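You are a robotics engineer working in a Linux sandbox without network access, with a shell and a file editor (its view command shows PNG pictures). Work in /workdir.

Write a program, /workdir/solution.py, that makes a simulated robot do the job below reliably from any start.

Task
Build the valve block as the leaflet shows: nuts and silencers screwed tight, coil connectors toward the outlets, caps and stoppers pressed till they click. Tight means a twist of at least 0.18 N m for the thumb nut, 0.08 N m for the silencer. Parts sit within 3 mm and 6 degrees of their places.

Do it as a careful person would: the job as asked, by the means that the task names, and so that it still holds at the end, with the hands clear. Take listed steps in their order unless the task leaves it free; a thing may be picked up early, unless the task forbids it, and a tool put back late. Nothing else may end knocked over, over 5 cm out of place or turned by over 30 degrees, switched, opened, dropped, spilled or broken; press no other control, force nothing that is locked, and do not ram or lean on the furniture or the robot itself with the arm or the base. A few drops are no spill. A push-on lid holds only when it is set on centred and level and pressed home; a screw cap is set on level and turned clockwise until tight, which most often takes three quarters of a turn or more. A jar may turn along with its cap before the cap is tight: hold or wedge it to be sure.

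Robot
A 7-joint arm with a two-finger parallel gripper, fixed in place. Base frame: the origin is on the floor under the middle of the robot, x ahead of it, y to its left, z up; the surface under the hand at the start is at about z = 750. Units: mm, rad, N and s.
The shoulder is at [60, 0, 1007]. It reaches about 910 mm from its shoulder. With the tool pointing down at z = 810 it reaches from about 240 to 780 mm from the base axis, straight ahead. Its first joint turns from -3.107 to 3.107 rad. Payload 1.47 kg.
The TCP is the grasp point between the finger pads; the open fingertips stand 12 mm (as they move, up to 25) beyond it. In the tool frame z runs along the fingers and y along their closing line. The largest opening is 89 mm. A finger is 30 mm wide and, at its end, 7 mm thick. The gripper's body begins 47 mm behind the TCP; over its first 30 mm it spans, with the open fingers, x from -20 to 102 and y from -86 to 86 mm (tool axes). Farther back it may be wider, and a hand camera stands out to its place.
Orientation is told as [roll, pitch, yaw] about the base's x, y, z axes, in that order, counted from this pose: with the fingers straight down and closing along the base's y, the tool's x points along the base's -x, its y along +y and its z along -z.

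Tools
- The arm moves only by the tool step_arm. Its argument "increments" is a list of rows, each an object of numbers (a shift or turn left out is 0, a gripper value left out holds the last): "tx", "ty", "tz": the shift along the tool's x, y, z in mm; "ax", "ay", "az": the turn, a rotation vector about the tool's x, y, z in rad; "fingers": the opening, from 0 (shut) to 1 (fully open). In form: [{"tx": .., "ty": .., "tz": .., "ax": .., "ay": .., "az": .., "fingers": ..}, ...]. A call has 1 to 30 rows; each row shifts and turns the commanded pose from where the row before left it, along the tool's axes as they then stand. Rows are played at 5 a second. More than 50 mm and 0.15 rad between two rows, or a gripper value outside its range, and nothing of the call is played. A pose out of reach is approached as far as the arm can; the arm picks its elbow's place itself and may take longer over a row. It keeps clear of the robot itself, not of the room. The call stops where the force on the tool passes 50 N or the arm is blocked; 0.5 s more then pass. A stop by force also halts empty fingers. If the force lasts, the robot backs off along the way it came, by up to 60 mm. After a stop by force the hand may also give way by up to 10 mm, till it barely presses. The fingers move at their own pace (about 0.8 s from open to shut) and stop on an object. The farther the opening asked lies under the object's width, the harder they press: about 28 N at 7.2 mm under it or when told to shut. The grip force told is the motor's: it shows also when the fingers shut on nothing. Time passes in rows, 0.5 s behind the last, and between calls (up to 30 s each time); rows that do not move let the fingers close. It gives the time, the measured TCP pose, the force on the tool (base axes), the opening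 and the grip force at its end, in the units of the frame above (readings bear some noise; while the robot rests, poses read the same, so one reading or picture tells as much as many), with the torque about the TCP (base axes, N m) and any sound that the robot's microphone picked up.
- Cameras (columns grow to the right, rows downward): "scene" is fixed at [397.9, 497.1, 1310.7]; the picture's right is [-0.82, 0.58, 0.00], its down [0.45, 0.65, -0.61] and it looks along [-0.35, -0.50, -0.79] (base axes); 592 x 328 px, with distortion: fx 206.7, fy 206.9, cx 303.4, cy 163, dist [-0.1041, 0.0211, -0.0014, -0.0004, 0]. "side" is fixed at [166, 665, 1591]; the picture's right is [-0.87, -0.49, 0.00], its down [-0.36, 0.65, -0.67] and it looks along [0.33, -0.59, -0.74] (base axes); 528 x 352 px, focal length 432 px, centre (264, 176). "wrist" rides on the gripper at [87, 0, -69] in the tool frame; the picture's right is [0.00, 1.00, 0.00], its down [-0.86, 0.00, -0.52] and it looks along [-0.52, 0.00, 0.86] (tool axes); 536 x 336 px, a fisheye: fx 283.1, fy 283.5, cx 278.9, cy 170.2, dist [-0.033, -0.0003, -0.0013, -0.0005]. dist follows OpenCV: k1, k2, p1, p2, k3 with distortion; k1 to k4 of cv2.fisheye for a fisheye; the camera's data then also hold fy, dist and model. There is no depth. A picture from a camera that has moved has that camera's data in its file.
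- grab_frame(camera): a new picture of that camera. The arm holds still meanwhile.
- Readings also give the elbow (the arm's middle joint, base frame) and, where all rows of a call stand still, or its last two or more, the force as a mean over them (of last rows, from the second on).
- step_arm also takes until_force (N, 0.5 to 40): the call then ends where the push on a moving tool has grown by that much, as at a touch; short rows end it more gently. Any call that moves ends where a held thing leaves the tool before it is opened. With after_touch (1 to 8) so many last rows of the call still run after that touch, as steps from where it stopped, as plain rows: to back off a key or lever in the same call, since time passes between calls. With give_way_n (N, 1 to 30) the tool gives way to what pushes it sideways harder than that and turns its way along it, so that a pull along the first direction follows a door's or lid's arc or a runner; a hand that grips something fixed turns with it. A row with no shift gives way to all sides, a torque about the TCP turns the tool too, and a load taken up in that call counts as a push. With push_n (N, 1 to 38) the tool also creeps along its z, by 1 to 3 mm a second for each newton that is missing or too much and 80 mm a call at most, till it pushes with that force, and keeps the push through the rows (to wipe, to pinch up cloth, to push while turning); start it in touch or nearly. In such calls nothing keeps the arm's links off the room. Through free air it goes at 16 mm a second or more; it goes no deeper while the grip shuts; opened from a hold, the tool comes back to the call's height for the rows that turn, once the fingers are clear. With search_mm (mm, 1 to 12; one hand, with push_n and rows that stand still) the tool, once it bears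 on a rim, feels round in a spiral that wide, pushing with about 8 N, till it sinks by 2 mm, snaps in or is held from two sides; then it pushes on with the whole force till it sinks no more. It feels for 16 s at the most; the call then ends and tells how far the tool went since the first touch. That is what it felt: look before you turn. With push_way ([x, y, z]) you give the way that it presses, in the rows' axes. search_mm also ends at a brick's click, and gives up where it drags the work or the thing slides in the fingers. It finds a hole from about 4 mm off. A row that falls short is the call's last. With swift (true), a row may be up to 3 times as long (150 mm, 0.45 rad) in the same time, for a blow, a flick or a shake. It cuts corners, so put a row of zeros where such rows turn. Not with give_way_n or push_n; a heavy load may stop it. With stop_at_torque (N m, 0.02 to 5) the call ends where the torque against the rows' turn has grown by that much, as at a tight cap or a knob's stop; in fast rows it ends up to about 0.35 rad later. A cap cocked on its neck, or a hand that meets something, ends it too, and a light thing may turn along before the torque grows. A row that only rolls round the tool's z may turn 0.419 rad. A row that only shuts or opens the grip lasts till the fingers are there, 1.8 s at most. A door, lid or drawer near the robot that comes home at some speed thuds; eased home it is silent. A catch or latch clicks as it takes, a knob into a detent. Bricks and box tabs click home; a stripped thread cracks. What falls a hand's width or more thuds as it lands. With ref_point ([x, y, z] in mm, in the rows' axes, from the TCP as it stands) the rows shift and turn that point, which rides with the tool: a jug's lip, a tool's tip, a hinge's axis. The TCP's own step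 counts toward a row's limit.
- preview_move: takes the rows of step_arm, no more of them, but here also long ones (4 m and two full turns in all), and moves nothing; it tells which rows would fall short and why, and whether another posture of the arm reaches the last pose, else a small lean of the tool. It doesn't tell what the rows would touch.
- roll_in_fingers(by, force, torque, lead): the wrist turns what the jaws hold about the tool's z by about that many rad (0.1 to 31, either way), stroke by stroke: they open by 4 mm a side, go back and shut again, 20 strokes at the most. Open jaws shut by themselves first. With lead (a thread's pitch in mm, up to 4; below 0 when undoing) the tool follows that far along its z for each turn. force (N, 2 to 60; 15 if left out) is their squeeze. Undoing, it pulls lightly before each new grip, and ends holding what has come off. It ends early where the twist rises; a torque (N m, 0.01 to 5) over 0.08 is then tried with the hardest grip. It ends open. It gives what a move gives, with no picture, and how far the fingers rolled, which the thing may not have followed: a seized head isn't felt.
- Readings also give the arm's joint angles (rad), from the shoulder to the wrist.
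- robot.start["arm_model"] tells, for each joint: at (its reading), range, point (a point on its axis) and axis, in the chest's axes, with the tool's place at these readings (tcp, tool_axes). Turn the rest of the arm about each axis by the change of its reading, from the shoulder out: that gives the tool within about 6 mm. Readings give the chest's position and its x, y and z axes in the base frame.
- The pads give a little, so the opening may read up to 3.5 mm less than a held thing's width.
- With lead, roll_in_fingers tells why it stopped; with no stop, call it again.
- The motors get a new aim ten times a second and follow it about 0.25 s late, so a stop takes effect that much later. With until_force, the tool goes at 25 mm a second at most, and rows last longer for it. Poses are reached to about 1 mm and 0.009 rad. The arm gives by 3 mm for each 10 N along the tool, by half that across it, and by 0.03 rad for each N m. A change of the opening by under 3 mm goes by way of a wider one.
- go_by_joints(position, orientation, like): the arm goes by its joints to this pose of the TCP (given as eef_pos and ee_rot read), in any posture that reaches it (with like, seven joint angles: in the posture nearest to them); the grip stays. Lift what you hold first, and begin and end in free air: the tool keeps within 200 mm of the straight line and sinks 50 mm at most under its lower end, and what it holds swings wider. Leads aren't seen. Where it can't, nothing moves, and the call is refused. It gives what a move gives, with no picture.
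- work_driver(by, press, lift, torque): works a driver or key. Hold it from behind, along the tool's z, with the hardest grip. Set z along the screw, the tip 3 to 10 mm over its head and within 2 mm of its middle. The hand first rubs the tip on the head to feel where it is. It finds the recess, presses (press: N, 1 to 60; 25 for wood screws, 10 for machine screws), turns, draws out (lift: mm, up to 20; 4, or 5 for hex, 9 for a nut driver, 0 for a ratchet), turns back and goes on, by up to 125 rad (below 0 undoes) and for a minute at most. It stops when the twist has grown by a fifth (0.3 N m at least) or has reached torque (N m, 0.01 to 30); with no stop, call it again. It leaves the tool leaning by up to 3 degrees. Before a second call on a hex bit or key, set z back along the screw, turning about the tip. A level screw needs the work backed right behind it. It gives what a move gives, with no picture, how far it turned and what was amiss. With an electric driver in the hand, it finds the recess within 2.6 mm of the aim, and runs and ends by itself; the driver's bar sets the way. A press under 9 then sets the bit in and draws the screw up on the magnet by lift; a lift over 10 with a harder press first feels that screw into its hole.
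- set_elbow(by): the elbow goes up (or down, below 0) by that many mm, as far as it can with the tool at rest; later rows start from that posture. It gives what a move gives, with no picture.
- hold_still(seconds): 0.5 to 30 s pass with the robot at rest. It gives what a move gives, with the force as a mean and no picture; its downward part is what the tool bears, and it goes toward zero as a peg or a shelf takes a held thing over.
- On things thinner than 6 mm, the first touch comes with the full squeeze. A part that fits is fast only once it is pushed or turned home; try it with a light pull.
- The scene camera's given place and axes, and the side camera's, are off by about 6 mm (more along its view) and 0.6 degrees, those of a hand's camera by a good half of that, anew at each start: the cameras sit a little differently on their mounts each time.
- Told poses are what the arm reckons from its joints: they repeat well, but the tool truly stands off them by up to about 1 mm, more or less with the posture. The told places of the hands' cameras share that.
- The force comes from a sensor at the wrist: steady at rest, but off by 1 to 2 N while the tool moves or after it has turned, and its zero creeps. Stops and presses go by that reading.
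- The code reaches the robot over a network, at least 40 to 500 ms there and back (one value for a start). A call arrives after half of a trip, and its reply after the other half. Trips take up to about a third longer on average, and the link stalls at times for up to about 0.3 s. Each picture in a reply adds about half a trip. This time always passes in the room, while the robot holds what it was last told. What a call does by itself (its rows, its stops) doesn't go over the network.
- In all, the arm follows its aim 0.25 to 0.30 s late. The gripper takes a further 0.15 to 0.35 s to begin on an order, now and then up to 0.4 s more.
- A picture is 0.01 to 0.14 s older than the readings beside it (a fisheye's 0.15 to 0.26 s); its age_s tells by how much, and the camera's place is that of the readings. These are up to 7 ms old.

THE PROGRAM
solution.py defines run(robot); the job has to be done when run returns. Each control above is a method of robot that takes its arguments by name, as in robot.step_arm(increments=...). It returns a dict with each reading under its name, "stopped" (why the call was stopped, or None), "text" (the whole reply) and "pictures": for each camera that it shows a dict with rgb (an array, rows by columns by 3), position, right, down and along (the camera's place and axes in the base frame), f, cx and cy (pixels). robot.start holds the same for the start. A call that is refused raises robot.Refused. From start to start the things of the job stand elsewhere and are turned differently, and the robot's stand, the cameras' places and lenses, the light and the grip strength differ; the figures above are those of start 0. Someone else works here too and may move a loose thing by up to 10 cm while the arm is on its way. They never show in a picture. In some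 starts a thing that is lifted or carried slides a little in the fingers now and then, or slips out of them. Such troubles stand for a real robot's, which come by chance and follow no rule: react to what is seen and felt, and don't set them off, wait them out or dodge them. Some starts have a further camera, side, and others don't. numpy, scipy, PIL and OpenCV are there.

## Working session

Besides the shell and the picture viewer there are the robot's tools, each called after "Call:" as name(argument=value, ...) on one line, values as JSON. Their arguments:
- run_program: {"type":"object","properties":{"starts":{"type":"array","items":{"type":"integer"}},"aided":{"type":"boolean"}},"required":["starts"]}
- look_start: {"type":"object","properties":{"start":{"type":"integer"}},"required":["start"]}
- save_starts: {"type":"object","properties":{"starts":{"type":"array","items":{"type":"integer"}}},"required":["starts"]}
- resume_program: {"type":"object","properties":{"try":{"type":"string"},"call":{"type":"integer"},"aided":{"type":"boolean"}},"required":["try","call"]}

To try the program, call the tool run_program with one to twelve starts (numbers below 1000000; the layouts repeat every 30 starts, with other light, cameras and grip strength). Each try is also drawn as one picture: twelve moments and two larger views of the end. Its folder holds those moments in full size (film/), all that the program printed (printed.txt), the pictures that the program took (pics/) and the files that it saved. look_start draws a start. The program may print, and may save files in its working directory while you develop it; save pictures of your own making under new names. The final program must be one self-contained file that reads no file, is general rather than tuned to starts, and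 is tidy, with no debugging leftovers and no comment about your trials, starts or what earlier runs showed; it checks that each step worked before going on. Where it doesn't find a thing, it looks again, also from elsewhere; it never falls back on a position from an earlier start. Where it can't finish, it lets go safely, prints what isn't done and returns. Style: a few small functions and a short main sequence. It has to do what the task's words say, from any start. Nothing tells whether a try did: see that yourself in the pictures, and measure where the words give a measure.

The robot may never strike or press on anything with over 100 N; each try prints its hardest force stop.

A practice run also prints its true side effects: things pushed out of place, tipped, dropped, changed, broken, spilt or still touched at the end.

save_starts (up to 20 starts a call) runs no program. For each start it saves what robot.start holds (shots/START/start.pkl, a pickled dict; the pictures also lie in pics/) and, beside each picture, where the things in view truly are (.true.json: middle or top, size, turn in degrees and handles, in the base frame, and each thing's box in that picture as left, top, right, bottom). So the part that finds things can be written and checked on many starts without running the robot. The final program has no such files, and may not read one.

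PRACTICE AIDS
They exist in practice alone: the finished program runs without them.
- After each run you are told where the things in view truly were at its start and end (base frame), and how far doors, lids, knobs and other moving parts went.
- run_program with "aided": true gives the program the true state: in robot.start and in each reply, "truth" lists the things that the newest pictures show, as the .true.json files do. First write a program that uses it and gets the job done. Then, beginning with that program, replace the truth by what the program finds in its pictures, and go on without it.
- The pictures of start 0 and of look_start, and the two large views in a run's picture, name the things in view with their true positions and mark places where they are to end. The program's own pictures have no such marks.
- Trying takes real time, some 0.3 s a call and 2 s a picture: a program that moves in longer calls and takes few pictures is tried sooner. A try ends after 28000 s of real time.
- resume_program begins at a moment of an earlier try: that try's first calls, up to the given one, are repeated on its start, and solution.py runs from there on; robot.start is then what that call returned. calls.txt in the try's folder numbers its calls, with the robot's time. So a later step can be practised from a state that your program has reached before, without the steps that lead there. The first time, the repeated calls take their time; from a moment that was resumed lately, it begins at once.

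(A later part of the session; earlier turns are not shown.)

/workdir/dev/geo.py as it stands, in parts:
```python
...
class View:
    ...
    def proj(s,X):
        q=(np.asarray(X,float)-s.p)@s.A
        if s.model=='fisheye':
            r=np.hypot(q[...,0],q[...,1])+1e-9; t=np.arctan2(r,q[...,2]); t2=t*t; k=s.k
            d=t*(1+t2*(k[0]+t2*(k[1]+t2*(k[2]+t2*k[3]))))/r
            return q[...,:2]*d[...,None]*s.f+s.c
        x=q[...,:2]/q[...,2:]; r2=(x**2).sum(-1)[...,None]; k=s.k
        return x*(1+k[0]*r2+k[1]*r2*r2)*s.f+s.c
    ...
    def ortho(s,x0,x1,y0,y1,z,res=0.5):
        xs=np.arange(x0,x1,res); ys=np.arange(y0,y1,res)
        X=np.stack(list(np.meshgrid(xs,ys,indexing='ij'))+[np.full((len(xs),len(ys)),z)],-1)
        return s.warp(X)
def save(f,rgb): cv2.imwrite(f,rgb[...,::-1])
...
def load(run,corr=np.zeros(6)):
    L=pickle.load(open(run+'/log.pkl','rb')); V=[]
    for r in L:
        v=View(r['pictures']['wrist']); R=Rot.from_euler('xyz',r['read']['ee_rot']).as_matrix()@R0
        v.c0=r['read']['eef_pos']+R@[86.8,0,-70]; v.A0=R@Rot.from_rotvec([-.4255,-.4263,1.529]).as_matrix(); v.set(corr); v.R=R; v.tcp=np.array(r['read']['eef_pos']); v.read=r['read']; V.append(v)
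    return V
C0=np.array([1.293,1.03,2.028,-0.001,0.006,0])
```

View /workdir/tmp/a.png

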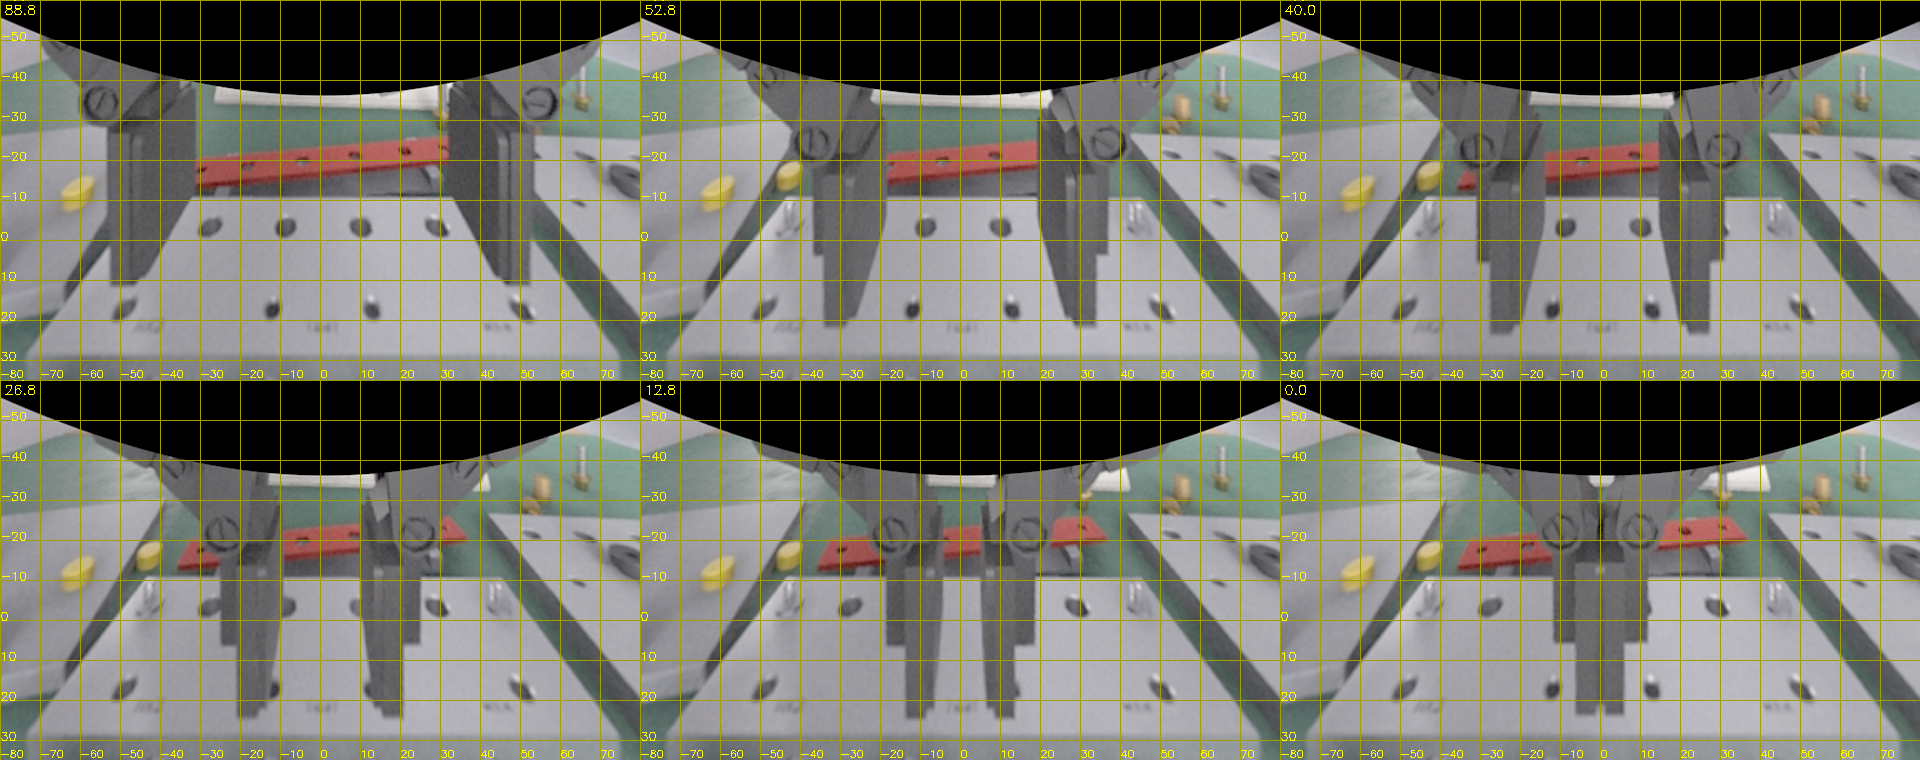

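View /workdir/tmp/b.png

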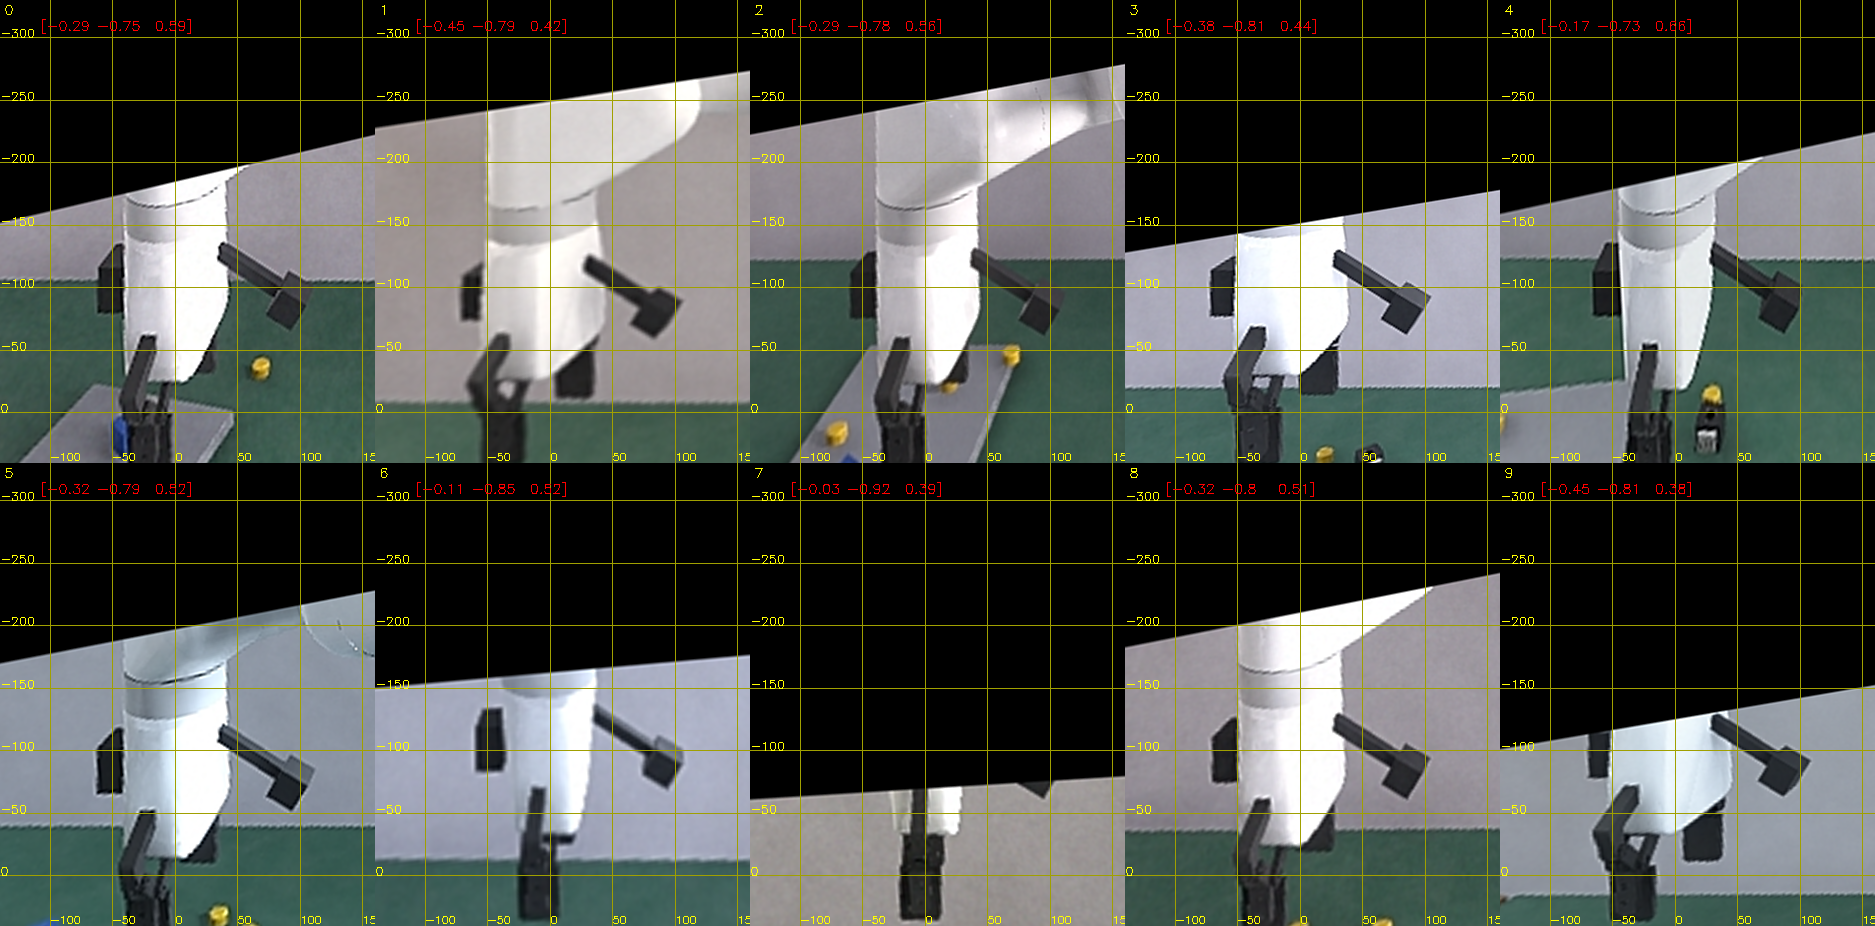

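```bash
cd /workdir; cat > dev/base1.py <<'E'
import numpy as np, pickle, time, os, sys
from scipy.spatial.transform import Rotation as Rot
np.set_printoptions(precision=2,suppress=True,linewidth=170)
R0=np.diag([-1.,1,-1])
LOG=open('log.txt','w',buffering=1)
def log(*a): print(*a,file=LOG)
def rot_of(r): return Rot.from_euler('xyz',r['ee_rot']).as_matrix()@R0
def ori(yaw=0,pitch=0,roll=0): return Rot.from_euler('xyz',[roll,pitch,yaw]).as_matrix()@R0
def tip(w): return np.interp(w,[0,12.8,26.8,40,52.8,88.8],[23.5,24.5,24.3,23.3,21.5,11.3])
SKIP={'stopped','text','clock','eef_pos','ee_rot','ft_force','ft_torque','grip_width','grip_force','joint angles','elbow',"joints allow a turn about the tool's z of",'chest position','chest axes','truth','pictures'}
class Arm:
    def __init__(s,robot):
        s.robot=robot; s.last=robot.start; s.log=[]; s.cp=s.p; s.cR=s.R
    @property
    def p(s): return np.array(s.last['eef_pos'],float)
    @property
    def R(s): return rot_of(s.last)
    def took(s,r,tag):
        s.last=r
        log(tag,r['eef_pos'],r['ee_rot'],'F',r['ft_force'],'T',r['ft_torque'],'w',r['grip_width'],r['grip_force'],'cmd-meas',s.cp-s.p,'|',r['stopped'],{k:v for k,v in r.items() if k not in SKIP})
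        return r
    def sync(s): s.cp=s.p; s.cR=s.R
    def rows(s,p,R,step=45,turn=0.14):
        Ra=s.cR
        rv=Rot.from_matrix(Ra.T@R).as_rotvec(); d=np.asarray(p,float)-s.cp
        n=int(max(1,np.ceil(np.linalg.norm(d)/step),np.ceil(np.linalg.norm(rv)/turn)))
        out=[]
        for i in range(n):
            t=(Ra@Rot.from_rotvec(rv*i/n).as_matrix()).T@d/n
            out.append(dict(tx=t[0],ty=t[1],tz=t[2],ax=rv[0]/n,ay=rv[1]/n,az=rv[2]/n))
        s.cp=np.array(p,float); s.cR=R
        return [{k:float(v) for k,v in r.items()} for r in out]
    def go(s,*pts,R=None,w=None,step=45,tag='go',rest=1,**kw):
        rows=[]
        for p in pts: rows+=s.rows(p,s.cR if R is None else R,step)
        if w is not None: rows[0]['fingers']=w/88.8
        rows+=[dict(tx=0.)]*rest
        for i in range(0,len(rows),30):
            s.took(s.robot.step_arm(increments=rows[i:i+30],**kw),tag)
            if s.last['stopped']: break
        if s.last['stopped'] or 'push_n' in kw or np.linalg.norm(s.cp-s.p)>2.5: s.sync()
        return s.last
    def dz(s,d,**k): return s.go(s.cp+[0,0,d],**k)
    def still(s,n=2,tag='still',**kw):
        s.took(s.robot.step_arm(increments=[dict(tx=0.)]*n,**kw),tag)
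        if kw: s.sync()
    def grip(s,w): s.took(s.robot.step_arm(increments=[dict(fingers=w/88.8)]),'grip')
    def over(s,p,R=None,z=920,**k):
        s.go([s.cp[0],s.cp[1],z],rest=0); s.go([p[0],p[1],z],p,R=R,**k)
    def snap(s,cam='wrist'):
        r=s.robot.grab_frame(camera=cam); r['read']=s.last; s.log.append(r); pickle.dump(s.log,open('log.pkl','wb')); return r
    def truth(s,near,r=None):
        r=r or s.snap()
        t=min(r['truth'],key=lambda t:np.linalg.norm(np.array(t['centre'])-near)); log('TRUTH',t['name'],t['centre'],t['yaw'],t['tilt'],t['foot_top_z'])
    def roll(s,**k):
        s.took(s.robot.roll_in_fingers(**k),'roll'); s.sync()
E
cat dev/base1.py > solution.py; cat >> solution.py <<'E'
def run(robot):
    a=Arm(robot)
    a.go([400,100,790],R=ori(0),w=0)
    a.dz(-30,until_force=3,rest=0,tag='touch table'); a.still(); a.dz(-1); a.dz(-2); a.dz(-3); a.dz(10)
    a.dz(-15,until_force=3,rest=0,step=2,tag='touch table slow'); a.still(); a.dz(10)
    a.still(10,push_n=10,tag='push10'); a.still(); a.dz(10)
    def cart(src,R,bore,R2,off=(0,0)):
        a.over(np.array(src)+[0,0,0]-R[:,2]*50,R,w=30); a.go(src); a.grip(0); a.dz(40); a.truth(a.p)
        zt=src[2]-750 if src[0]!=490 else src[2]-756
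        a.over([565.7+off[0],bore+off[1],782+zt+5],R2); a.snap()
        a.dz(-25,until_force=4,rest=0,step=3,tag='insert'); a.still()
        a.still(10,push_n=10,search_mm=5,push_way=list(map(float,a.R.T@[0,0,-1])),tag='search'); a.truth(a.p)
        a.still(10,push_n=25,push_way=list(map(float,a.R.T@[0,0,-1])),tag='push25'); a.still()
        a.grip(30); a.go(a.cp-a.R[:,2]*50); a.truth([565,bore,800])
    cart([546,454,815],ori(0),81,ori(0))
    cart([489.5,300,821],ori(0),27,ori(0),(2.5,1))
    cart([739,156,815],ori(0),-27,ori(0),(-1,1.))
    cart([787,384,808],ori(0.45,-0.6),-81,ori(0.45,-0.6))
    # plate
    R=ori(np.radians(-98))
    a.over([651,5,830],R,w=50); a.go([651,5,764+tip(34)]); a.grip(0); a.dz(30); a.snap()
    a.over([565.7,0,832+tip(34)+8],ori(-np.pi/2)); a.truth([565,0,840])
    a.dz(-25,until_force=4,rest=0,step=3,tag='plate1'); a.still(); a.truth([565,0,820])
    a.dz(-40,until_force=4,rest=0,step=3,tag='plate2'); a.still(); a.truth([565,0,790])
E
```

```text
(no output)
```

Call:
run_program(starts=[0], aided=true)

```text
start 0: the program ran to its end; ended at 190 s after 100 calls; force stops 0; side effects: retainer is still touched; picture: runs/007_start0/film.png
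truly, at the start (base frame, mm): valve cartridge middle [739.0, 156.0, 784.0], turned 25.0 degrees; solenoid coil middle [467.0, -18.0, 765.0], turned 116.0 degrees; valve cartridge middle [490.0, 300.0, 789.0], turned -97.0 degrees; solenoid coil middle [607.0, -321.0, 781.0], turned 50.0 degrees; valve cartridge middle [546.0, 454.0, 784.0], turned -108.0 degrees; solenoid coil middle [467.0, -108.0, 765.0], turned 156.0 degrees; valve cartridge middle [787.0, 384.0, 784.0], turned 79.0 degrees; solenoid coil middle [537.0, -233.0, 781.0], turned 16.0 degrees; retaining plate middle [651.0, 5.0, 769.0], turned -98.0 degrees; coil cap middle [647.0, -176.0, 757.0], turned 167.0 degrees; coil cap middle [606.0, -211.0, 773.0], turned -64.0 degrees; coil cap middle [629.0, -389.0, 773.0], turned -1.0 degrees; coil cap middle [487.0, -452.0, 757.0], turned 32.0 degrees; thumb nut middle [621.0, 369.0, 782.0], turned 75.0 degrees; silencer middle [722.0, 262.0, 759.0], turned -61.0 degrees; test port stopper middle [444.0, 335.0, 767.0], turned 28.0 degrees
truly, at the end (base frame, mm): valve cartridge middle [566.0, -27.0, 798.0], turned 36.0 degrees; solenoid coil middle [467.0, -18.0, 765.0], turned 116.0 degrees; valve cartridge middle [566.0, 27.0, 798.0], turned -101.0 degrees; solenoid coil middle [607.0, -321.0, 781.0], turned 50.0 degrees; valve cartridge middle [566.0, 81.0, 798.0], turned -100.0 degrees; solenoid coil middle [467.0, -108.0, 765.0], turned 156.0 degrees; valve cartridge middle [566.0, -81.0, 798.0], turned 80.0 degrees; solenoid coil middle [537.0, -233.0, 781.0], turned 16.0 degrees; retaining plate middle [566.0, 0.0, 789.0], turned -90.0 degrees; coil cap middle [647.0, -176.0, 757.0], turned 167.0 degrees; coil cap middle [606.0, -211.0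, 773.0], turned -64.0 degrees; coil cap middle [487.0, -452.0, 757.0], turned 32.0 degrees; thumb nut middle [622.0, 369.0, 782.0], turned 75.0 degrees; silencer middle [722.0, 262.0, 759.0], turned -61.0 degrees; test port stopper middle [444.0, 335.0, 767.0], turned 28.0 degrees; thumb nut middle [604.0, 261.0, 782.0], turned 139.0 degrees
```

```bash
cd /workdir; cat $(ls -d runs/* | tail -1)/log.txt
```

```text
go [399.6, 99.0, 790.8] [0.0, 0.0, 0.004] F [0.0, 0.1, -0.2] T [-0.01, -0.01, -0.01] w 0.0 22.9 cmd-meas [ 0.4  1.  -0.8] | None {}
touch table [399.5, 99.3, 774.8] [0.0, 0.0, 0.004] F [-0.4, -0.2, 0.7] T [0.01, -0.01, 0.0] w 0.0 22.9 cmd-meas [  0.5   0.7 -14.8] | stopped in row 1: the force on the tool changed by as much as was asked; the commanded pose now lies on the row's line, as far along as the tool got {'stopped in row 1': "the force on the tool changed by as much as was asked; the commanded pose now lies on the row's line, as far along as the tool got"}
still [399.5, 99.3, 774.8] [0.002, -0.002, 0.004] F [0.1, 0.1, 0.3] T [0.0, -0.01, -0.01] w 0.0 22.7 cmd-meas [0. 0. 0.] | None {'mean force': [0.16, 0.03, 0.42]}
go [399.5, 99.4, 774.7] [0.0, -0.002, 0.004] F [-0.8, -0.5, 3.6] T [-0.02, 0.03, 0.0] w 0.0 22.9 cmd-meas [ 0.  -0.1 -0.9] | None {}
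go [399.5, 99.4, 774.7] [0.0, 0.0, 0.004] F [-3.2, -2.0, 10.1] T [-0.02, 0.05, 0.0] w 0.0 22.9 cmd-meas [ 0.  -0.1 -2.9] | None {}
go [399.5, 99.4, 774.7] [-0.002, 0.0, 0.004] F [-6.3, -4.1, 20.0] T [-0.08, 0.13, -0.02] w 0.0 22.9 cmd-meas [ 0.  0. -3.] | None {}
go [399.5, 99.3, 778.5] [0.002, -0.002, 0.004] F [-0.1, 0.0, 0.2] T [0.01, 0.0, 0.0] w 0.0 23.2 cmd-meas [0.  0.1 6.2] | None {}
touch table slow [399.4, 99.4, 774.6] [0.002, -0.002, 0.004] F [0.2, -0.2, 0.3] T [0.0, 0.0, -0.01] w 0.0 23.0 cmd-meas [  0.1  -0.1 -11.1] | stopped in row 4: the force on the tool changed by as much as was asked; the commanded pose now lies on the row's line, as far along as the tool got {'stopped in row 4': "the force on the tool changed by as much as was asked; the commanded pose now lies on the row's line, as far along as the tool got"}
still [399.3, 99.5, 774.6] [0.002, -0.002, 0.004] F [0.1, 0.0, 0.2] T [-0.02, 0.0, 0.0] w 0.0 22.3 cmd-meas [ 0.1 -0.1  0. ] | None {'mean force': [0.19, -0.05, 0.26]}
go [399.2, 99.3, 784.8] [0.002, -0.002, 0.004] F [0.1, 0.1, -0.1] T [-0.01, 0.01, 0.0] w 0.0 22.7 cmd-meas [ 0.2  0.1 -0.2] | None {}
push10 [399.5, 99.4, 774.5] [0.0, 0.0, 0.004] F [-3.7, -1.7, 10.2] T [-0.06, 0.05, 0.01] w 0.0 22.7 cmd-meas [-0.1  0.  10.1] | None {'mean force': [-2.65, -1.3, 7.63]}
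still [399.5, 99.4, 774.5] [0.0, 0.0, 0.004] F [-3.5, -1.8, 10.3] T [-0.05, 0.07, 0.01] w 0.0 22.7 cmd-meas [0. 0. 0.] | None {'mean force': [-3.58, -1.72, 10.24]}
go [399.4, 99.1, 780.6] [0.002, -0.002, 0.004] F [-0.1, 0.2, 0.0] T [-0.03, -0.01, 0.01] w 0.0 22.5 cmd-meas [0.1 0.3 3.9] | None {}
go [399.3, 99.7, 920.2] [0.002, -0.003, 0.003] F [0.2, 0.0, -0.1] T [0.0, 0.03, 0.0] w 0.0 22.5 cmd-meas [ 0.1 -0.6 -0.2] | None {}
go [547.5, 454.0, 864.4] [-0.002, 0.004, -0.005] F [0.0, 0.0, 0.0] T [0.0, -0.01, -0.01] w 30.0 0.0 cmd-meas [-1.5  0.   0.6] | None {}
go [547.6, 454.1, 813.7] [-0.002, 0.004, -0.005] F [0.1, -0.1, -0.2] T [0.02, 0.01, -0.01] w 30.0 0.0 cmd-meas [-1.6 -0.1  1.3] | None {}
grip [547.6, 454.3, 813.9] [0.0, 0.004, -0.005] F [0.0, -0.1, 0.0] T [0.01, 0.0, 0.0] w 12.0 28.0 cmd-meas [-1.6 -0.3  1.1] | None {'mean force': [0.01, -0.04, 0.06]}
go [547.0, 454.1, 854.9] [0.0, 0.004, -0.005] F [0.2, 0.0, -0.5] T [0.0, 0.03, 0.01] w 12.0 27.4 cmd-meas [-1.  -0.1  0.1] | None {}
TRUTH valve cartridge [546.0, 454.0, 824.0] -108.0 0 [790.0, 858.0]
go [547.4, 454.5, 919.6] [0.0, 0.004, -0.005] F [0.3, -0.3, -0.1] T [0.04, 0.04, -0.01] w 12.0 27.7 cmd-meas [-1.4 -0.5  0.4] | None {}
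go [565.4, 81.5, 852.0] [0.0, 0.004, -0.005] F [0.1, -0.2, -0.3] T [0.04, 0.0, 0.0] w 12.0 27.9 cmd-meas [ 0.3 -0.5  0. ] | None {}
insert [566.5, 81.7, 828.4] [-0.002, -0.004, -0.003] F [1.1, -0.3, 0.7] T [-0.02, -0.02, 0.01] w 12.0 27.8 cmd-meas [-0.8 -0.7 -1.4] | stopped in row 9: the force on the tool changed by as much as was asked; the commanded pose now lies on the row's line, as far along as the tool got {'stopped in row 9': "the force on the tool changed by as much as was asked; the commanded pose now lies on the row's line, as far along as the tool got"}
still [566.4, 81.8, 828.4] [-0.001, -0.007, -0.004] F [2.3, -1.1, -0.2] T [-0.04, -0.1, 0.0] w 12.0 28.5 cmd-meas [ 0.1 -0.1  0. ] | None {'mean force': [1.79, -0.74, 0.08]}
search [564.2, 81.7, 828.0] [-0.004, -0.021, -0.004] F [8.6, -2.3, 5.7] T [-0.06, -0.3, 0.01] w 11.6 27.7 cmd-meas [2.3 0.  0.4] | None {'mean force': [1.1, 0.22, 7.13], 'the tool went since the first touch': [-2.4, 0.0, -0.5]}
TRUTH valve cartridge [564.0, 81.0, 799.0] -100.0 5 [764.0, 834.0]
push25 [563.5, 81.7, 810.4] [0.0, -0.012, -0.005] F [-0.5, -3.8, 21.6] T [-0.05, 0.12, 0.03] w 12.0 28.0 cmd-meas [ 0.7  0.  17.6] | None {'mean force': [1.64, -3.27, 17.06]}
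still [563.5, 81.7, 810.4] [0.0, -0.014, -0.005] F [-0.5, -3.7, 21.5] T [-0.07, 0.1, 0.03] w 12.0 28.0 cmd-meas [0. 0. 0.] | None {'mean force': [-0.45, -3.7, 21.58]}
grip [563.4, 81.7, 810.3] [0.0, -0.014, -0.005] F [0.0, 0.0, -0.1] T [0.0, 0.0, -0.01] w 29.6 0.1 cmd-meas [0.1 0.  0.1] | None {'mean force': [0.3, -0.07, 0.15]}
go [557.8, 83.2, 847.0] [-0.003, -0.002, -0.005] F [-0.3, 0.2, 0.0] T [-0.02, -0.05, 0.0] w 29.6 0.1 cmd-meas [ 5.  -1.5 13.4] | None {}
TRUTH valve cartridge [566.0, 81.0, 798.0] -100.0 0 [764.0, 832.0]
go [557.4, 82.6, 919.7] [-0.003, -0.004, -0.005] F [-0.2, -0.3, 0.2] T [0.05, -0.04, 0.0] w 29.6 0.0 cmd-meas [0.4 0.6 0.3] | None {}
go [488.3, 299.1, 870.4] [0.002, 0.005, 0.007] F [-0.2, -0.1, -0.1] T [0.02, -0.03, -0.01] w 29.6 0.0 cmd-meas [1.2 0.9 0.6] | None {}
go [488.9, 299.9, 821.2] [0.002, 0.005, 0.007] F [0.1, 0.0, -0.2] T [0.0, 0.01, 0.0] w 29.6 0.0 cmd-meas [ 0.6  0.1 -0.2] | None {}
grip [488.6, 300.0, 820.9] [0.002, 0.005, 0.007] F [-0.2, -0.2, -0.2] T [0.05, 0.0, 0.0] w 12.0 28.2 cmd-meas [0.9 0.  0.1] | None {'mean force': [-0.13, -0.08, -0.15]}
go [488.8, 299.6, 861.8] [0.002, 0.004, 0.007] F [0.2, 0.1, -0.6] T [0.01, 0.03, 0.01] w 12.0 28.0 cmd-meas [ 0.7  0.4 -0.8] | None {}
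TRUTH valve cartridge [490.0, 299.0, 830.0] -97.0 3 [795.0, 864.0]
go [488.3, 299.0, 919.7] [0.0, 0.007, 0.007] F [0.0, -0.3, -0.9] T [0.04, 0.0, 0.0] w 12.0 28.0 cmd-meas [1.2 1.  0.3] | None {}
go [568.6, 27.6, 857.0] [0.002, 0.005, 0.007] F [0.0, 0.0, -0.7] T [0.0, 0.0, 0.0] w 12.0 28.1 cmd-meas [-0.4  0.4  1. ] | None {}
insert [568.9, 27.8, 847.1] [0.004, 0.005, 0.007] F [-0.1, 0.0, 0.1] T [0.02, 0.04, 0.01] w 12.0 28.5 cmd-meas [ -0.7   0.2 -14.1] | stopped in row 6: the force on the tool changed by as much as was asked; the commanded pose now lies on the row's line, as far along as the tool got {'stopped in row 6': "the force on the tool changed by as much as was asked; the commanded pose now lies on the row's line, as far along as the tool got"}
still [568.9, 27.9, 847.1] [0.004, 0.005, 0.007] F [0.0, 0.0, 0.1] T [0.01, 0.04, 0.01] w 12.0 28.0 cmd-meas [ 0.  -0.1  0. ] | None {'mean force': [-0.06, -0.05, 0.19]}
search [565.0, 26.9, 829.0] [-0.002, -0.019, 0.004] F [-0.6, 0.0, 0.6] T [0.0, -0.02, 0.01] w 12.0 27.8 cmd-meas [ 3.9  0.9 18.1] | stopped in row 10: it sank and bears again, or is held from two sides; the commanded pose is now the measured one {'mean force': [-0.36, -0.23, 6.53], 'the tool went since the first touch': [-4.0, -0.8, -18.3], 'stopped in row 10': 'it sank and bears again, or is held from two sides; the commanded pose is now the measured one'}
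TRUTH valve cartridge [566.0, 26.0, 798.0] -98.0 0 [764.0, 832.0]
push25 [569.8, 27.7, 813.9] [0.0, -0.03, 0.004] F [-1.6, 0.4, 15.2] T [0.0, 0.1, 0.04] w 11.6 28.1 cmd-meas [-4.8 -0.8 15.1] | None {'mean force': [-4.59, -0.11, 15.42]}
still [569.8, 27.7, 813.9] [0.0, -0.03, 0.004] F [-1.5, 0.3, 15.1] T [0.02, 0.12, 0.01] w 11.6 28.0 cmd-meas [0. 0. 0.] | None {'mean force': [-1.51, 0.39, 15.08]}
grip [569.6, 27.7, 813.8] [0.0, -0.03, 0.002] F [0.0, -0.2, -0.2] T [0.02, 0.01, 0.01] w 29.6 0.0 cmd-meas [0.2 0.  0.1] | None {'mean force': [-0.12, -0.09, -0.07]}
go [565.2, 27.6, 853.9] [-0.002, -0.018, 0.002] F [-0.1, 0.0, -0.1] T [-0.02, -0.01, 0.0] w 29.6 0.1 cmd-meas [3.1  0.1  9.98] | None {}
TRUTH valve cartridge [567.0, 27.0, 798.0] -101.0 0 [764.0, 832.0]
go [564.2, 27.4, 918.9] [-0.002, -0.018, 0.002] F [-0.3, -0.1, -0.3] T [0.0, -0.03, 0.0] w 29.6 0.0 cmd-meas [1.  0.2 1.1] | None {}
go [738.6, 156.1, 864.3] [0.004, -0.002, 0.001] F [0.0, -0.1, -0.2] T [0.01, 0.0, 0.01] w 29.6 0.1 cmd-meas [ 0.4 -0.1  0.7] | None {}
go [738.1, 155.6, 815.2] [0.004, -0.004, 0.001] F [-0.1, -0.1, -0.3] T [0.0, -0.02, -0.01] w 29.6 0.1 cmd-meas [ 0.9  0.4 -0.2] | None {}
grip [738.1, 155.8, 814.9] [0.004, -0.004, 0.001] F [-0.2, 0.1, 0.1] T [0.01, -0.01, -0.01] w 12.0 28.2 cmd-meas [0.9 0.2 0.1] | None {'mean force': [-0.12, 0.08, -0.08]}
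go [738.2, 156.0, 854.7] [0.004, -0.002, 0.001] F [-0.2, -0.2, -1.0] T [0.02, -0.03, 0.0] w 12.0 28.3 cmd-meas [0.8 0.  0.3] | None {}
TRUTH valve cartridge [739.0, 156.0, 824.0] 25.0 1 [790.0, 858.0]
go [737.9, 155.9, 919.8] [0.004, -0.002, 0.001] F [-0.2, 0.0, -0.4] T [-0.02, -0.02, 0.01] w 12.0 27.7 cmd-meas [1.1 0.1 0.2] | None {}
go [564.5, -26.2, 851.7] [0.0, 0.0, 0.0] F [0.1, -0.2, -0.5] T [0.02, 0.01, 0.01] w 12.0 27.4 cmd-meas [0.2 0.2 0.3] | None {}
insert [565.3, -26.4, 829.1] [0.0, 0.0, 0.002] F [0.6, -0.3, 0.7] T [-0.04, -0.04, 0.0] w 12.0 28.3 cmd-meas [-0.6  0.4 -2.1] | stopped in row 9: the force on the tool changed by as much as was asked; the commanded pose now lies on the row's line, as far along as the tool got {'stopped in row 9': "the force on the tool changed by as much as was asked; the commanded pose now lies on the row's line, as far along as the tool got"}
still [565.1, -26.3, 829.2] [-0.002, -0.004, 0.0] F [2.1, -1.2, -0.2] T [-0.06, -0.13, 0.01] w 12.0 27.6 cmd-meas [ 0.2 -0.1 -0.1] | None {'mean force': [1.42, -0.86, 0.01]}
search [563.9, -25.4, 828.8] [-0.01, -0.005, 0.002] F [-0.2, -5.0, 9.9] T [-0.22, 0.09, 0.01] w 12.0 28.0 cmd-meas [ 1.4 -1.   0.3] | None {'mean force': [0.92, -0.61, 7.51], 'the tool went since the first touch': [-1.6, 0.9, -0.6]}
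TRUTH valve cartridge [565.0, -26.0, 798.0] 36.0 3 [764.0, 833.0]
push25 [566.1, -25.9, 811.1] [-0.007, -0.013, 0.002] F [0.5, -5.9, 15.8] T [0.0, 0.05, 0.0] w 12.0 27.9 cmd-meas [-2.2  0.5 17.7] | None {'mean force': [-1.48, -5.27, 16.95]}
still [566.1, -25.9, 811.1] [-0.005, -0.012, 0.002] F [0.5, -6.2, 15.6] T [0.01, 0.04, 0.01] w 12.0 28.0 cmd-meas [0. 0. 0.] | None {'mean force': [0.42, -6.07, 15.56]}
grip [565.9, -26.0, 811.0] [-0.007, -0.012, 0.001] F [-0.1, 0.0, -0.1] T [-0.01, -0.02, 0.0] w 29.6 0.0 cmd-meas [0.2 0.1 0.1] | None {'mean force': [0.13, -0.29, 0.33]}
go [561.6, -21.9, 851.5] [0.002, 0.0, 0.01] F [-0.2, 0.2, -0.1] T [-0.02, -0.04, 0.0] w 29.6 0.0 cmd-meas [ 3.9  -3.65  9.6 ] | None {}
TRUTH valve cartridge [566.0, -27.0, 798.0] 36.0 0 [764.0, 832.0]
go [561.4, -21.7, 919.5] [0.002, -0.002, 0.01] F [0.0, -0.2, -0.3] T [0.02, 0.01, 0.0] w 29.6 0.0 cmd-meas [ 0.2 -0.2  0.5] | None {}
go [761.4, 371.9, 848.1] [0.0, -0.599, 0.45] F [-0.2, -0.1, -0.4] T [0.03, -0.06, 0.01] w 29.6 0.1 cmd-meas [ 0.18 -0.18  1.17] | None {}
go [788.0, 383.1, 808.4] [0.0, -0.599, 0.45] F [-0.1, 0.1, 0.1] T [0.0, -0.01, 0.0] w 29.6 0.0 cmd-meas [-1.   0.9 -0.4] | None {}
grip [787.9, 383.2, 807.9] [0.0, -0.599, 0.45] F [-0.2, 0.0, 0.0] T [0.01, -0.01, 0.0] w 11.6 28.9 cmd-meas [-0.9  0.8  0.1] | None {'mean force': [-0.24, 0.05, 0.04]}
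go [787.5, 383.2, 848.3] [0.002, -0.599, 0.45] F [-0.3, 0.0, -0.9] T [0.02, -0.06, 0.0] w 11.6 27.8 cmd-meas [-0.5  0.8 -0.3] | None {}
TRUTH valve cartridge [787.0, 382.0, 824.0] 80.0 0 [790.0, 858.0]
go [787.0, 384.0, 919.4] [0.002, -0.597, 0.45] F [0.1, 0.0, -0.8] T [0.03, 0.0, 0.01] w 11.6 28.1 cmd-meas [0.  0.  0.6] | None {}
go [566.4, -81.1, 845.4] [0.0, -0.6, 0.45] F [-0.2, 0.1, -0.3] T [-0.03, -0.02, -0.01] w 11.6 27.7 cmd-meas [-0.7  0.1 -0.4] | None {}
insert [566.6, -81.0, 822.9] [0.002, -0.602, 0.448] F [0.7, 1.0, 0.3] T [0.04, -0.03, -0.02] w 11.6 27.8 cmd-meas [-0.9  0.  -2.9] | stopped in row 9: the force on the tool changed by as much as was asked; the commanded pose now lies on the row's line, as far along as the tool got {'stopped in row 9': "the force on the tool changed by as much as was asked; the commanded pose now lies on the row's line, as far along as the tool got"}
still [566.5, -81.1, 823.0] [0.002, -0.604, 0.449] F [2.0, 1.8, -0.1] T [0.08, -0.06, 0.0] w 11.6 27.6 cmd-meas [ 0.1  0.1 -0.1] | None {'mean force': [1.54, 1.46, -0.08]}
search [567.8, -81.7, 823.0] [0.02, -0.595, 0.461] F [0.0, 1.5, 0.3] T [0.04, 0.02, -0.02] w 11.6 27.7 cmd-meas [-1.2  0.7 -0.1] | stopped in row 10: it sank and bears again, or is held from two sides; the commanded pose is now the measured one {'mean force': [-0.29, 1.45, 6.94], 'the tool went since the first touch': [1.6, -0.5, 0.1], 'stopped in row 10': 'it sank and bears again, or is held from two sides; the commanded pose is now the measured one'}
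TRUTH valve cartridge [566.0, -82.0, 798.0] 81.0 1 [764.0, 832.0]
push25 [568.7, -80.3, 819.4] [0.007, -0.606, 0.471] F [-6.3, 0.7, 23.0] T [-0.06, 0.1, -0.03] w 11.6 27.6 cmd-meas [-0.9 -1.4  3.6] | None {'mean force': [-6.12, 0.47, 19.79]}
still [568.7, -80.3, 819.4] [0.007, -0.606, 0.471] F [-6.2, 0.8, 23.1] T [-0.07, 0.12, -0.05] w 11.6 27.7 cmd-meas [0. 0. 0.] | None {'mean force': [-6.24, 0.73, 23.03]}
grip [568.6, -80.3, 818.4] [0.012, -0.593, 0.468] F [0.0, 0.1, -0.2] T [0.01, 0.0, -0.01] w 30.4 0.0 cmd-meas [0.1 0.  1. ] | None {'mean force': [0.01, 0.04, 0.0]}
go [547.9, -95.5, 839.7] [0.012, -0.595, 0.457] F [-0.1, 0.1, 0.0] T [-0.02, -0.01, -0.02] w 30.4 0.1 cmd-meas [-3.87  2.06 21.16] | None {'out of reach, approached as far as the arm can': 'row 2 (row 2: joint 7 at its end (1 is at the shoulder); short by 8.0 mm and 0.017 rad)'}
TRUTH valve cartridge [566.0, -82.0, 798.0] 80.0 0 [764.0, 832.0]
go [548.1, -95.6, 920.7] [0.012, -0.593, 0.457] F [0.1, -0.1, -0.2] T [0.03, 0.0, -0.01] w 30.4 0.1 cmd-meas [-0.2  0.1 -0.7] | None {}
go [652.1, 5.5, 829.7] [-0.002, -0.003, -1.714] F [0.3, -0.2, -0.2] T [0.04, 0.06, -0.03] w 50.4 0.1 cmd-meas [-1.1 -0.5  0.3] | None {}
go [652.0, 5.1, 787.3] [0.0, -0.004, -1.712] F [0.6, -0.2, -0.1] T [0.03, 0.1, -0.03] w 50.4 0.0 cmd-meas [-1.   -0.1   0.45] | None {}
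grip [651.9, 5.4, 787.5] [0.0, -0.002, -1.712] F [-0.1, 0.1, -0.1] T [0.03, 0.06, 0.01] w 34.0 27.6 cmd-meas [-0.9  -0.4   0.25] | None {'mean force': [0.05, 0.0, -0.15]}
go [651.5, 5.4, 817.0] [-0.002, -0.004, -1.712] F [0.6, 0.0, -1.8] T [0.01, 0.09, -0.03] w 34.0 27.0 cmd-meas [-0.5  -0.4   0.75] | None {}
go [651.9, 5.1, 919.5] [-0.002, -0.002, -1.712] F [0.2, 0.0, -1.9] T [0.0, 0.03, -0.02] w 34.0 27.6 cmd-meas [-0.9 -0.1  0.5] | None {}
go [566.3, 0.2, 863.9] [0.0, 0.0, -1.578] F [0.4, 0.0, -1.6] T [0.02, 0.08, -0.02] w 34.0 27.8 cmd-meas [-0.6  -0.2  -0.15] | None {}
TRUTH retaining plate [566.0, 0.0, 845.0] -90.0 0 [842.0, 848.0]
plate1 [566.4, 0.2, 838.4] [0.0, 0.0, -1.578] F [0.0, 0.0, -1.6] T [0.0, 0.01, 0.0] w 34.0 28.2 cmd-meas [-0.7  -0.2   0.35] | None {}
still [566.4, 0.0, 838.6] [0.0, 0.0, -1.576] F [-0.1, 0.3, -1.6] T [-0.04, 0.02, 0.0] w 34.0 27.7 cmd-meas [-0.7   0.    0.15] | None {'mean force': [-0.11, 0.09, -1.61]}
TRUTH retaining plate [566.0, 0.0, 820.0] -90.0 0 [817.0, 823.0]
plate2 [566.5, 0.5, 807.8] [0.0, 0.0, -1.578] F [0.3, 0.1, -0.2] T [0.05, -0.02, -0.03] w 34.0 27.7 cmd-meas [-0.8  -0.5  -9.05] | stopped in row 13: the force on the tool changed by as much as was asked; the commanded pose now lies on the row's line, as far along as the tool got {'stopped in row 13': "the force on the tool changed by as much as was asked; the commanded pose now lies on the row's line, as far along as the tool got"}
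still [566.5, 0.4, 807.8] [0.0, 0.0, -1.578] F [0.2, 0.2, 0.2] T [-0.13, -0.01, 0.0] w 34.0 27.6 cmd-meas [0.  0.1 0. ] | None {'mean force': [0.26, 0.15, 0.11]}
TRUTH retaining plate [566.0, 0.0, 789.0] -90.0 0 [786.0, 792.0]
```

```bash
cd /workdir; sed -i 's/\[23.5,24.5,24.3,23.3,21.5,11.3\]/[24.7,25,24.8,23.8,22,12]/' dev/base1.py; python3 - <<'E'
import re
s=open('/workdir/dev/base1.py').read()
s=s.replace("""'|',r['stopped'],{k:v for k,v in r.items() if k not in SKIP})""","""'t',r['clock'],'|',(r['stopped'] or '')[:60],{k:v for k,v in r.items() if k not in SKIP and not k.startswith(('stopped in','mean'))} or '') if tag!='go' or r['stopped'] else 0""")
open('/workdir/dev/base1.py','w').write(s)
E
cat dev/base1.py > solution.py; cat >> solution.py <<'E'
def run(robot):
    a=Arm(robot)
    a.grip(46); a.dz(60)
    def pick(p,R,w):
        a.over(np.array(p)+[0,0,40],R,w=w,z=880); a.go(p); a.grip(0); a.dz(30); a.snap()
    def nut(src,y,**k):
        pick([src[0],src[1],803],ori(-1.57),40)
        a.over([565.7,y,840],ori(-1.57),z=880); a.snap()
        a.dz(-25,until_force=3,rest=0,step=4,tag='touch'); a.truth([565,y,800])
        a.still(5,push_n=8,search_mm=4,tag='search'); a.truth([565,y,800])
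        for i in range(2):
            a.roll(**k); log(a.last['text'].split('chest axes')[1][50:]); a.truth([565,y,800])
        a.dz(50)
    nut([621.5,369],123,by=25,lead=1.25,torque=0.25)
    # silencer standing
    pick([749,290,772+25],ori(-1.57),36)
    a.over([517.7,107.6,835],ori(-1.57),z=880); a.snap()
    a.dz(-20,until_force=3,rest=0,step=4,tag='touch'); a.truth([517,107,800])
    a.still(5,push_n=8,search_mm=4,tag='search'); a.truth([517,107,800])
    for i in range(2):
        a.roll(by=25,lead=1.0,torque=0.12); a.truth([517,107,800])
    a.dz(50)
    # stopper
    pick([444,335,768+25],ori(-0.5),30)
    a.over([517.7,27,831],ori(-1.57),z=880); a.snap()
    a.dz(-25,until_force=3,rest=0,step=4,tag='touch'); a.truth([517,27,800])
    for i in range(6): a.go(a.cp+[0,0,-1.5],tag='press')
    a.truth([517,27,800]); a.dz(5); a.grip(30); a.dz(25); a.grip(0)
    a.dz(-25,until_force=30,rest=0,step=4,tag='press top'); a.truth([517,27,800]); a.dz(40)
    # coil
    yaw=np.radians(50); c=np.array([607,-321,0])+6*np.array([np.sin(yaw),-np.cos(yaw),0])
    pick(c+[0,0,776+24],ori(yaw+np.pi/2-np.pi),44)
    a.over([565.7,-81,872],ori(0),z=880); a.snap()
    a.dz(-50,until_force=3,rest=0,step=5,tag='touch'); a.truth([565,-81,800]); a.grip(40); a.dz(50); a.truth([565,-81,800])
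    # cap
    pick([606,-211,769+25],ori(-0.5),36)
    a.over([565.7,-81,865],ori(0),z=880); a.snap()
    a.dz(-20,until_force=3,rest=0,step=4,tag='touch'); a.truth([565,-81,830])
    for i in range(6): a.go(a.cp+[0,0,-1.5],tag='press')
    a.truth([565,-81,830]); a.dz(5); a.grip(34); a.dz(25); a.grip(0)
    a.dz(-25,until_force=30,rest=0,step=4,tag='press top'); a.truth([565,-81,830]); a.dz(40); a.snap()
E
python3 - <<'E'
import sys; sys.path+=['/workdir/dev']
from geo import *
V=load('/workdir/runs/006_start0',C0); V5=load('/workdir/runs/005_start0',C0)
# standing silencer top
for v in (V5[16],V5[15],V5[14],V[6]):
    for p in ([749,290,787],): print(v.proj(p))
im=V5[16].ortho(700,790,240,330,787,0.2); im2=V5[14].ortho(700,790,240,330,787,0.2)
save('/workdir/tmp/a.png',np.hstack([im,im2]))
E
tail -2 runs/007_start0/calls.txt
```

```text
[426.74061756 119.23143321]
[399.69319422 256.03319676]
[267.98910143 288.35656481]
[348.77902649 179.54532967]
99 190.2 s step_arm
100 190.3 s grab_frame
```

View /workdir/tmp/a.png

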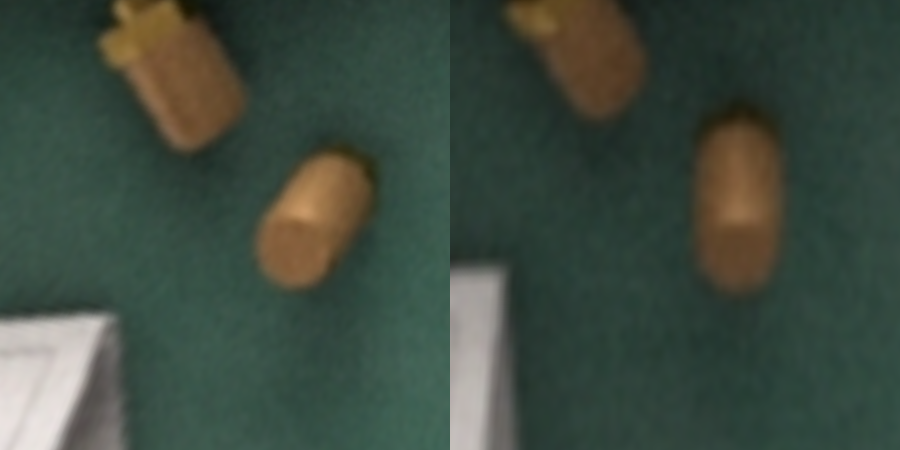

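```bash
cd /workdir; python3 - <<'E'
s=open('solution.py').read()
old=s[s.index("    pick([749,290"):s.index("    for i in range(2):\n        a.roll(by=25,lead=1.0")]
new='''    R=ori(0.2,-0.4); g=np.array([750.5,298.3,775])-R[:,2]*18
    pick(g,R,36); off=g-[750.5,298.3,750]
    a.over(np.array([517.7,107.6,788])+off,R,z=880); a.snap()
    a.dz(-16,until_force=3,rest=0,step=4,tag='touch'); a.truth([517,107,800])
    a.grip(34); a.dz(40); a.truth([517,107,800])
    a.over([517.7,107.6,800+25],ori(-1.57),z=870); a.grip(0); a.still(2)
'''
open('solution.py','w').write(s.replace(old,new))
E
```

```text
(no output)
```

Call:
resume_program(try="runs/007_start0", call=99, aided=true)

```text
start 0: the program ran to its end; ended at 461 s after 108 calls; force stops 0; side effects: none; picture: runs/008_start0/film.png
truly, at the start (base frame, mm): valve cartridge middle [739.0, 156.0, 784.0], turned 25.0 degrees; solenoid coil middle [467.0, -18.0, 765.0], turned 116.0 degrees; valve cartridge middle [490.0, 300.0, 789.0], turned -97.0 degrees; solenoid coil middle [607.0, -321.0, 781.0], turned 50.0 degrees; valve cartridge middle [546.0, 454.0, 784.0], turned -108.0 degrees; solenoid coil middle [467.0, -108.0, 765.0], turned 156.0 degrees; valve cartridge middle [787.0, 384.0, 784.0], turned 79.0 degrees; solenoid coil middle [537.0, -233.0, 781.0], turned 16.0 degrees; retaining plate middle [651.0, 5.0, 769.0], turned -98.0 degrees; coil cap middle [647.0, -176.0, 757.0], turned 167.0 degrees; coil cap middle [606.0, -211.0, 773.0], turned -64.0 degrees; coil cap middle [629.0, -389.0, 773.0], turned -1.0 degrees; coil cap middle [487.0, -452.0, 757.0], turned 32.0 degrees; thumb nut middle [621.0, 369.0, 782.0], turned 75.0 degrees; silencer middle [722.0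, 262.0, 759.0], turned -61.0 degrees; test port stopper middle [444.0, 335.0, 767.0], turned 28.0 degrees
truly, at the end (base frame, mm): valve cartridge middle [566.0, -27.0, 798.0], turned 36.0 degrees; solenoid coil middle [467.0, -18.0, 765.0], turned 116.0 degrees; valve cartridge middle [566.0, 27.0, 798.0], turned -101.0 degrees; solenoid coil middle [340.0, -108.0, 765.0], turned 65.0 degrees; valve cartridge middle [566.0, 81.0, 798.0], turned -100.0 degrees; solenoid coil middle [467.0, -108.0, 765.0], turned 157.0 degrees; valve cartridge middle [566.0, -81.0, 798.0], turned 80.0 degrees; solenoid coil middle [537.0, -233.0, 781.0], turned 16.0 degrees; retaining plate middle [567.0, 0.0, 789.0], turned -90.0 degrees; coil cap middle [647.0, -176.0, 757.0], turned 167.0 degrees; coil cap middle [566.0, -81.0, 830.0], turned -36.0 degrees; coil cap middle [629.0, -389.0, 773.0], turned -1.0 degrees; coil cap middle [487.0, -452.0, 757.0], turned 32.0 degrees; thumb nut middle [566.0, 124.0, 800.0], turned -126.0 degrees; silencer middle [722.0, 262.0, 759.0], turned -61.0 degrees; test port stopper middle [444.0, 335.0, 767.0], turned 28.0 degrees
```

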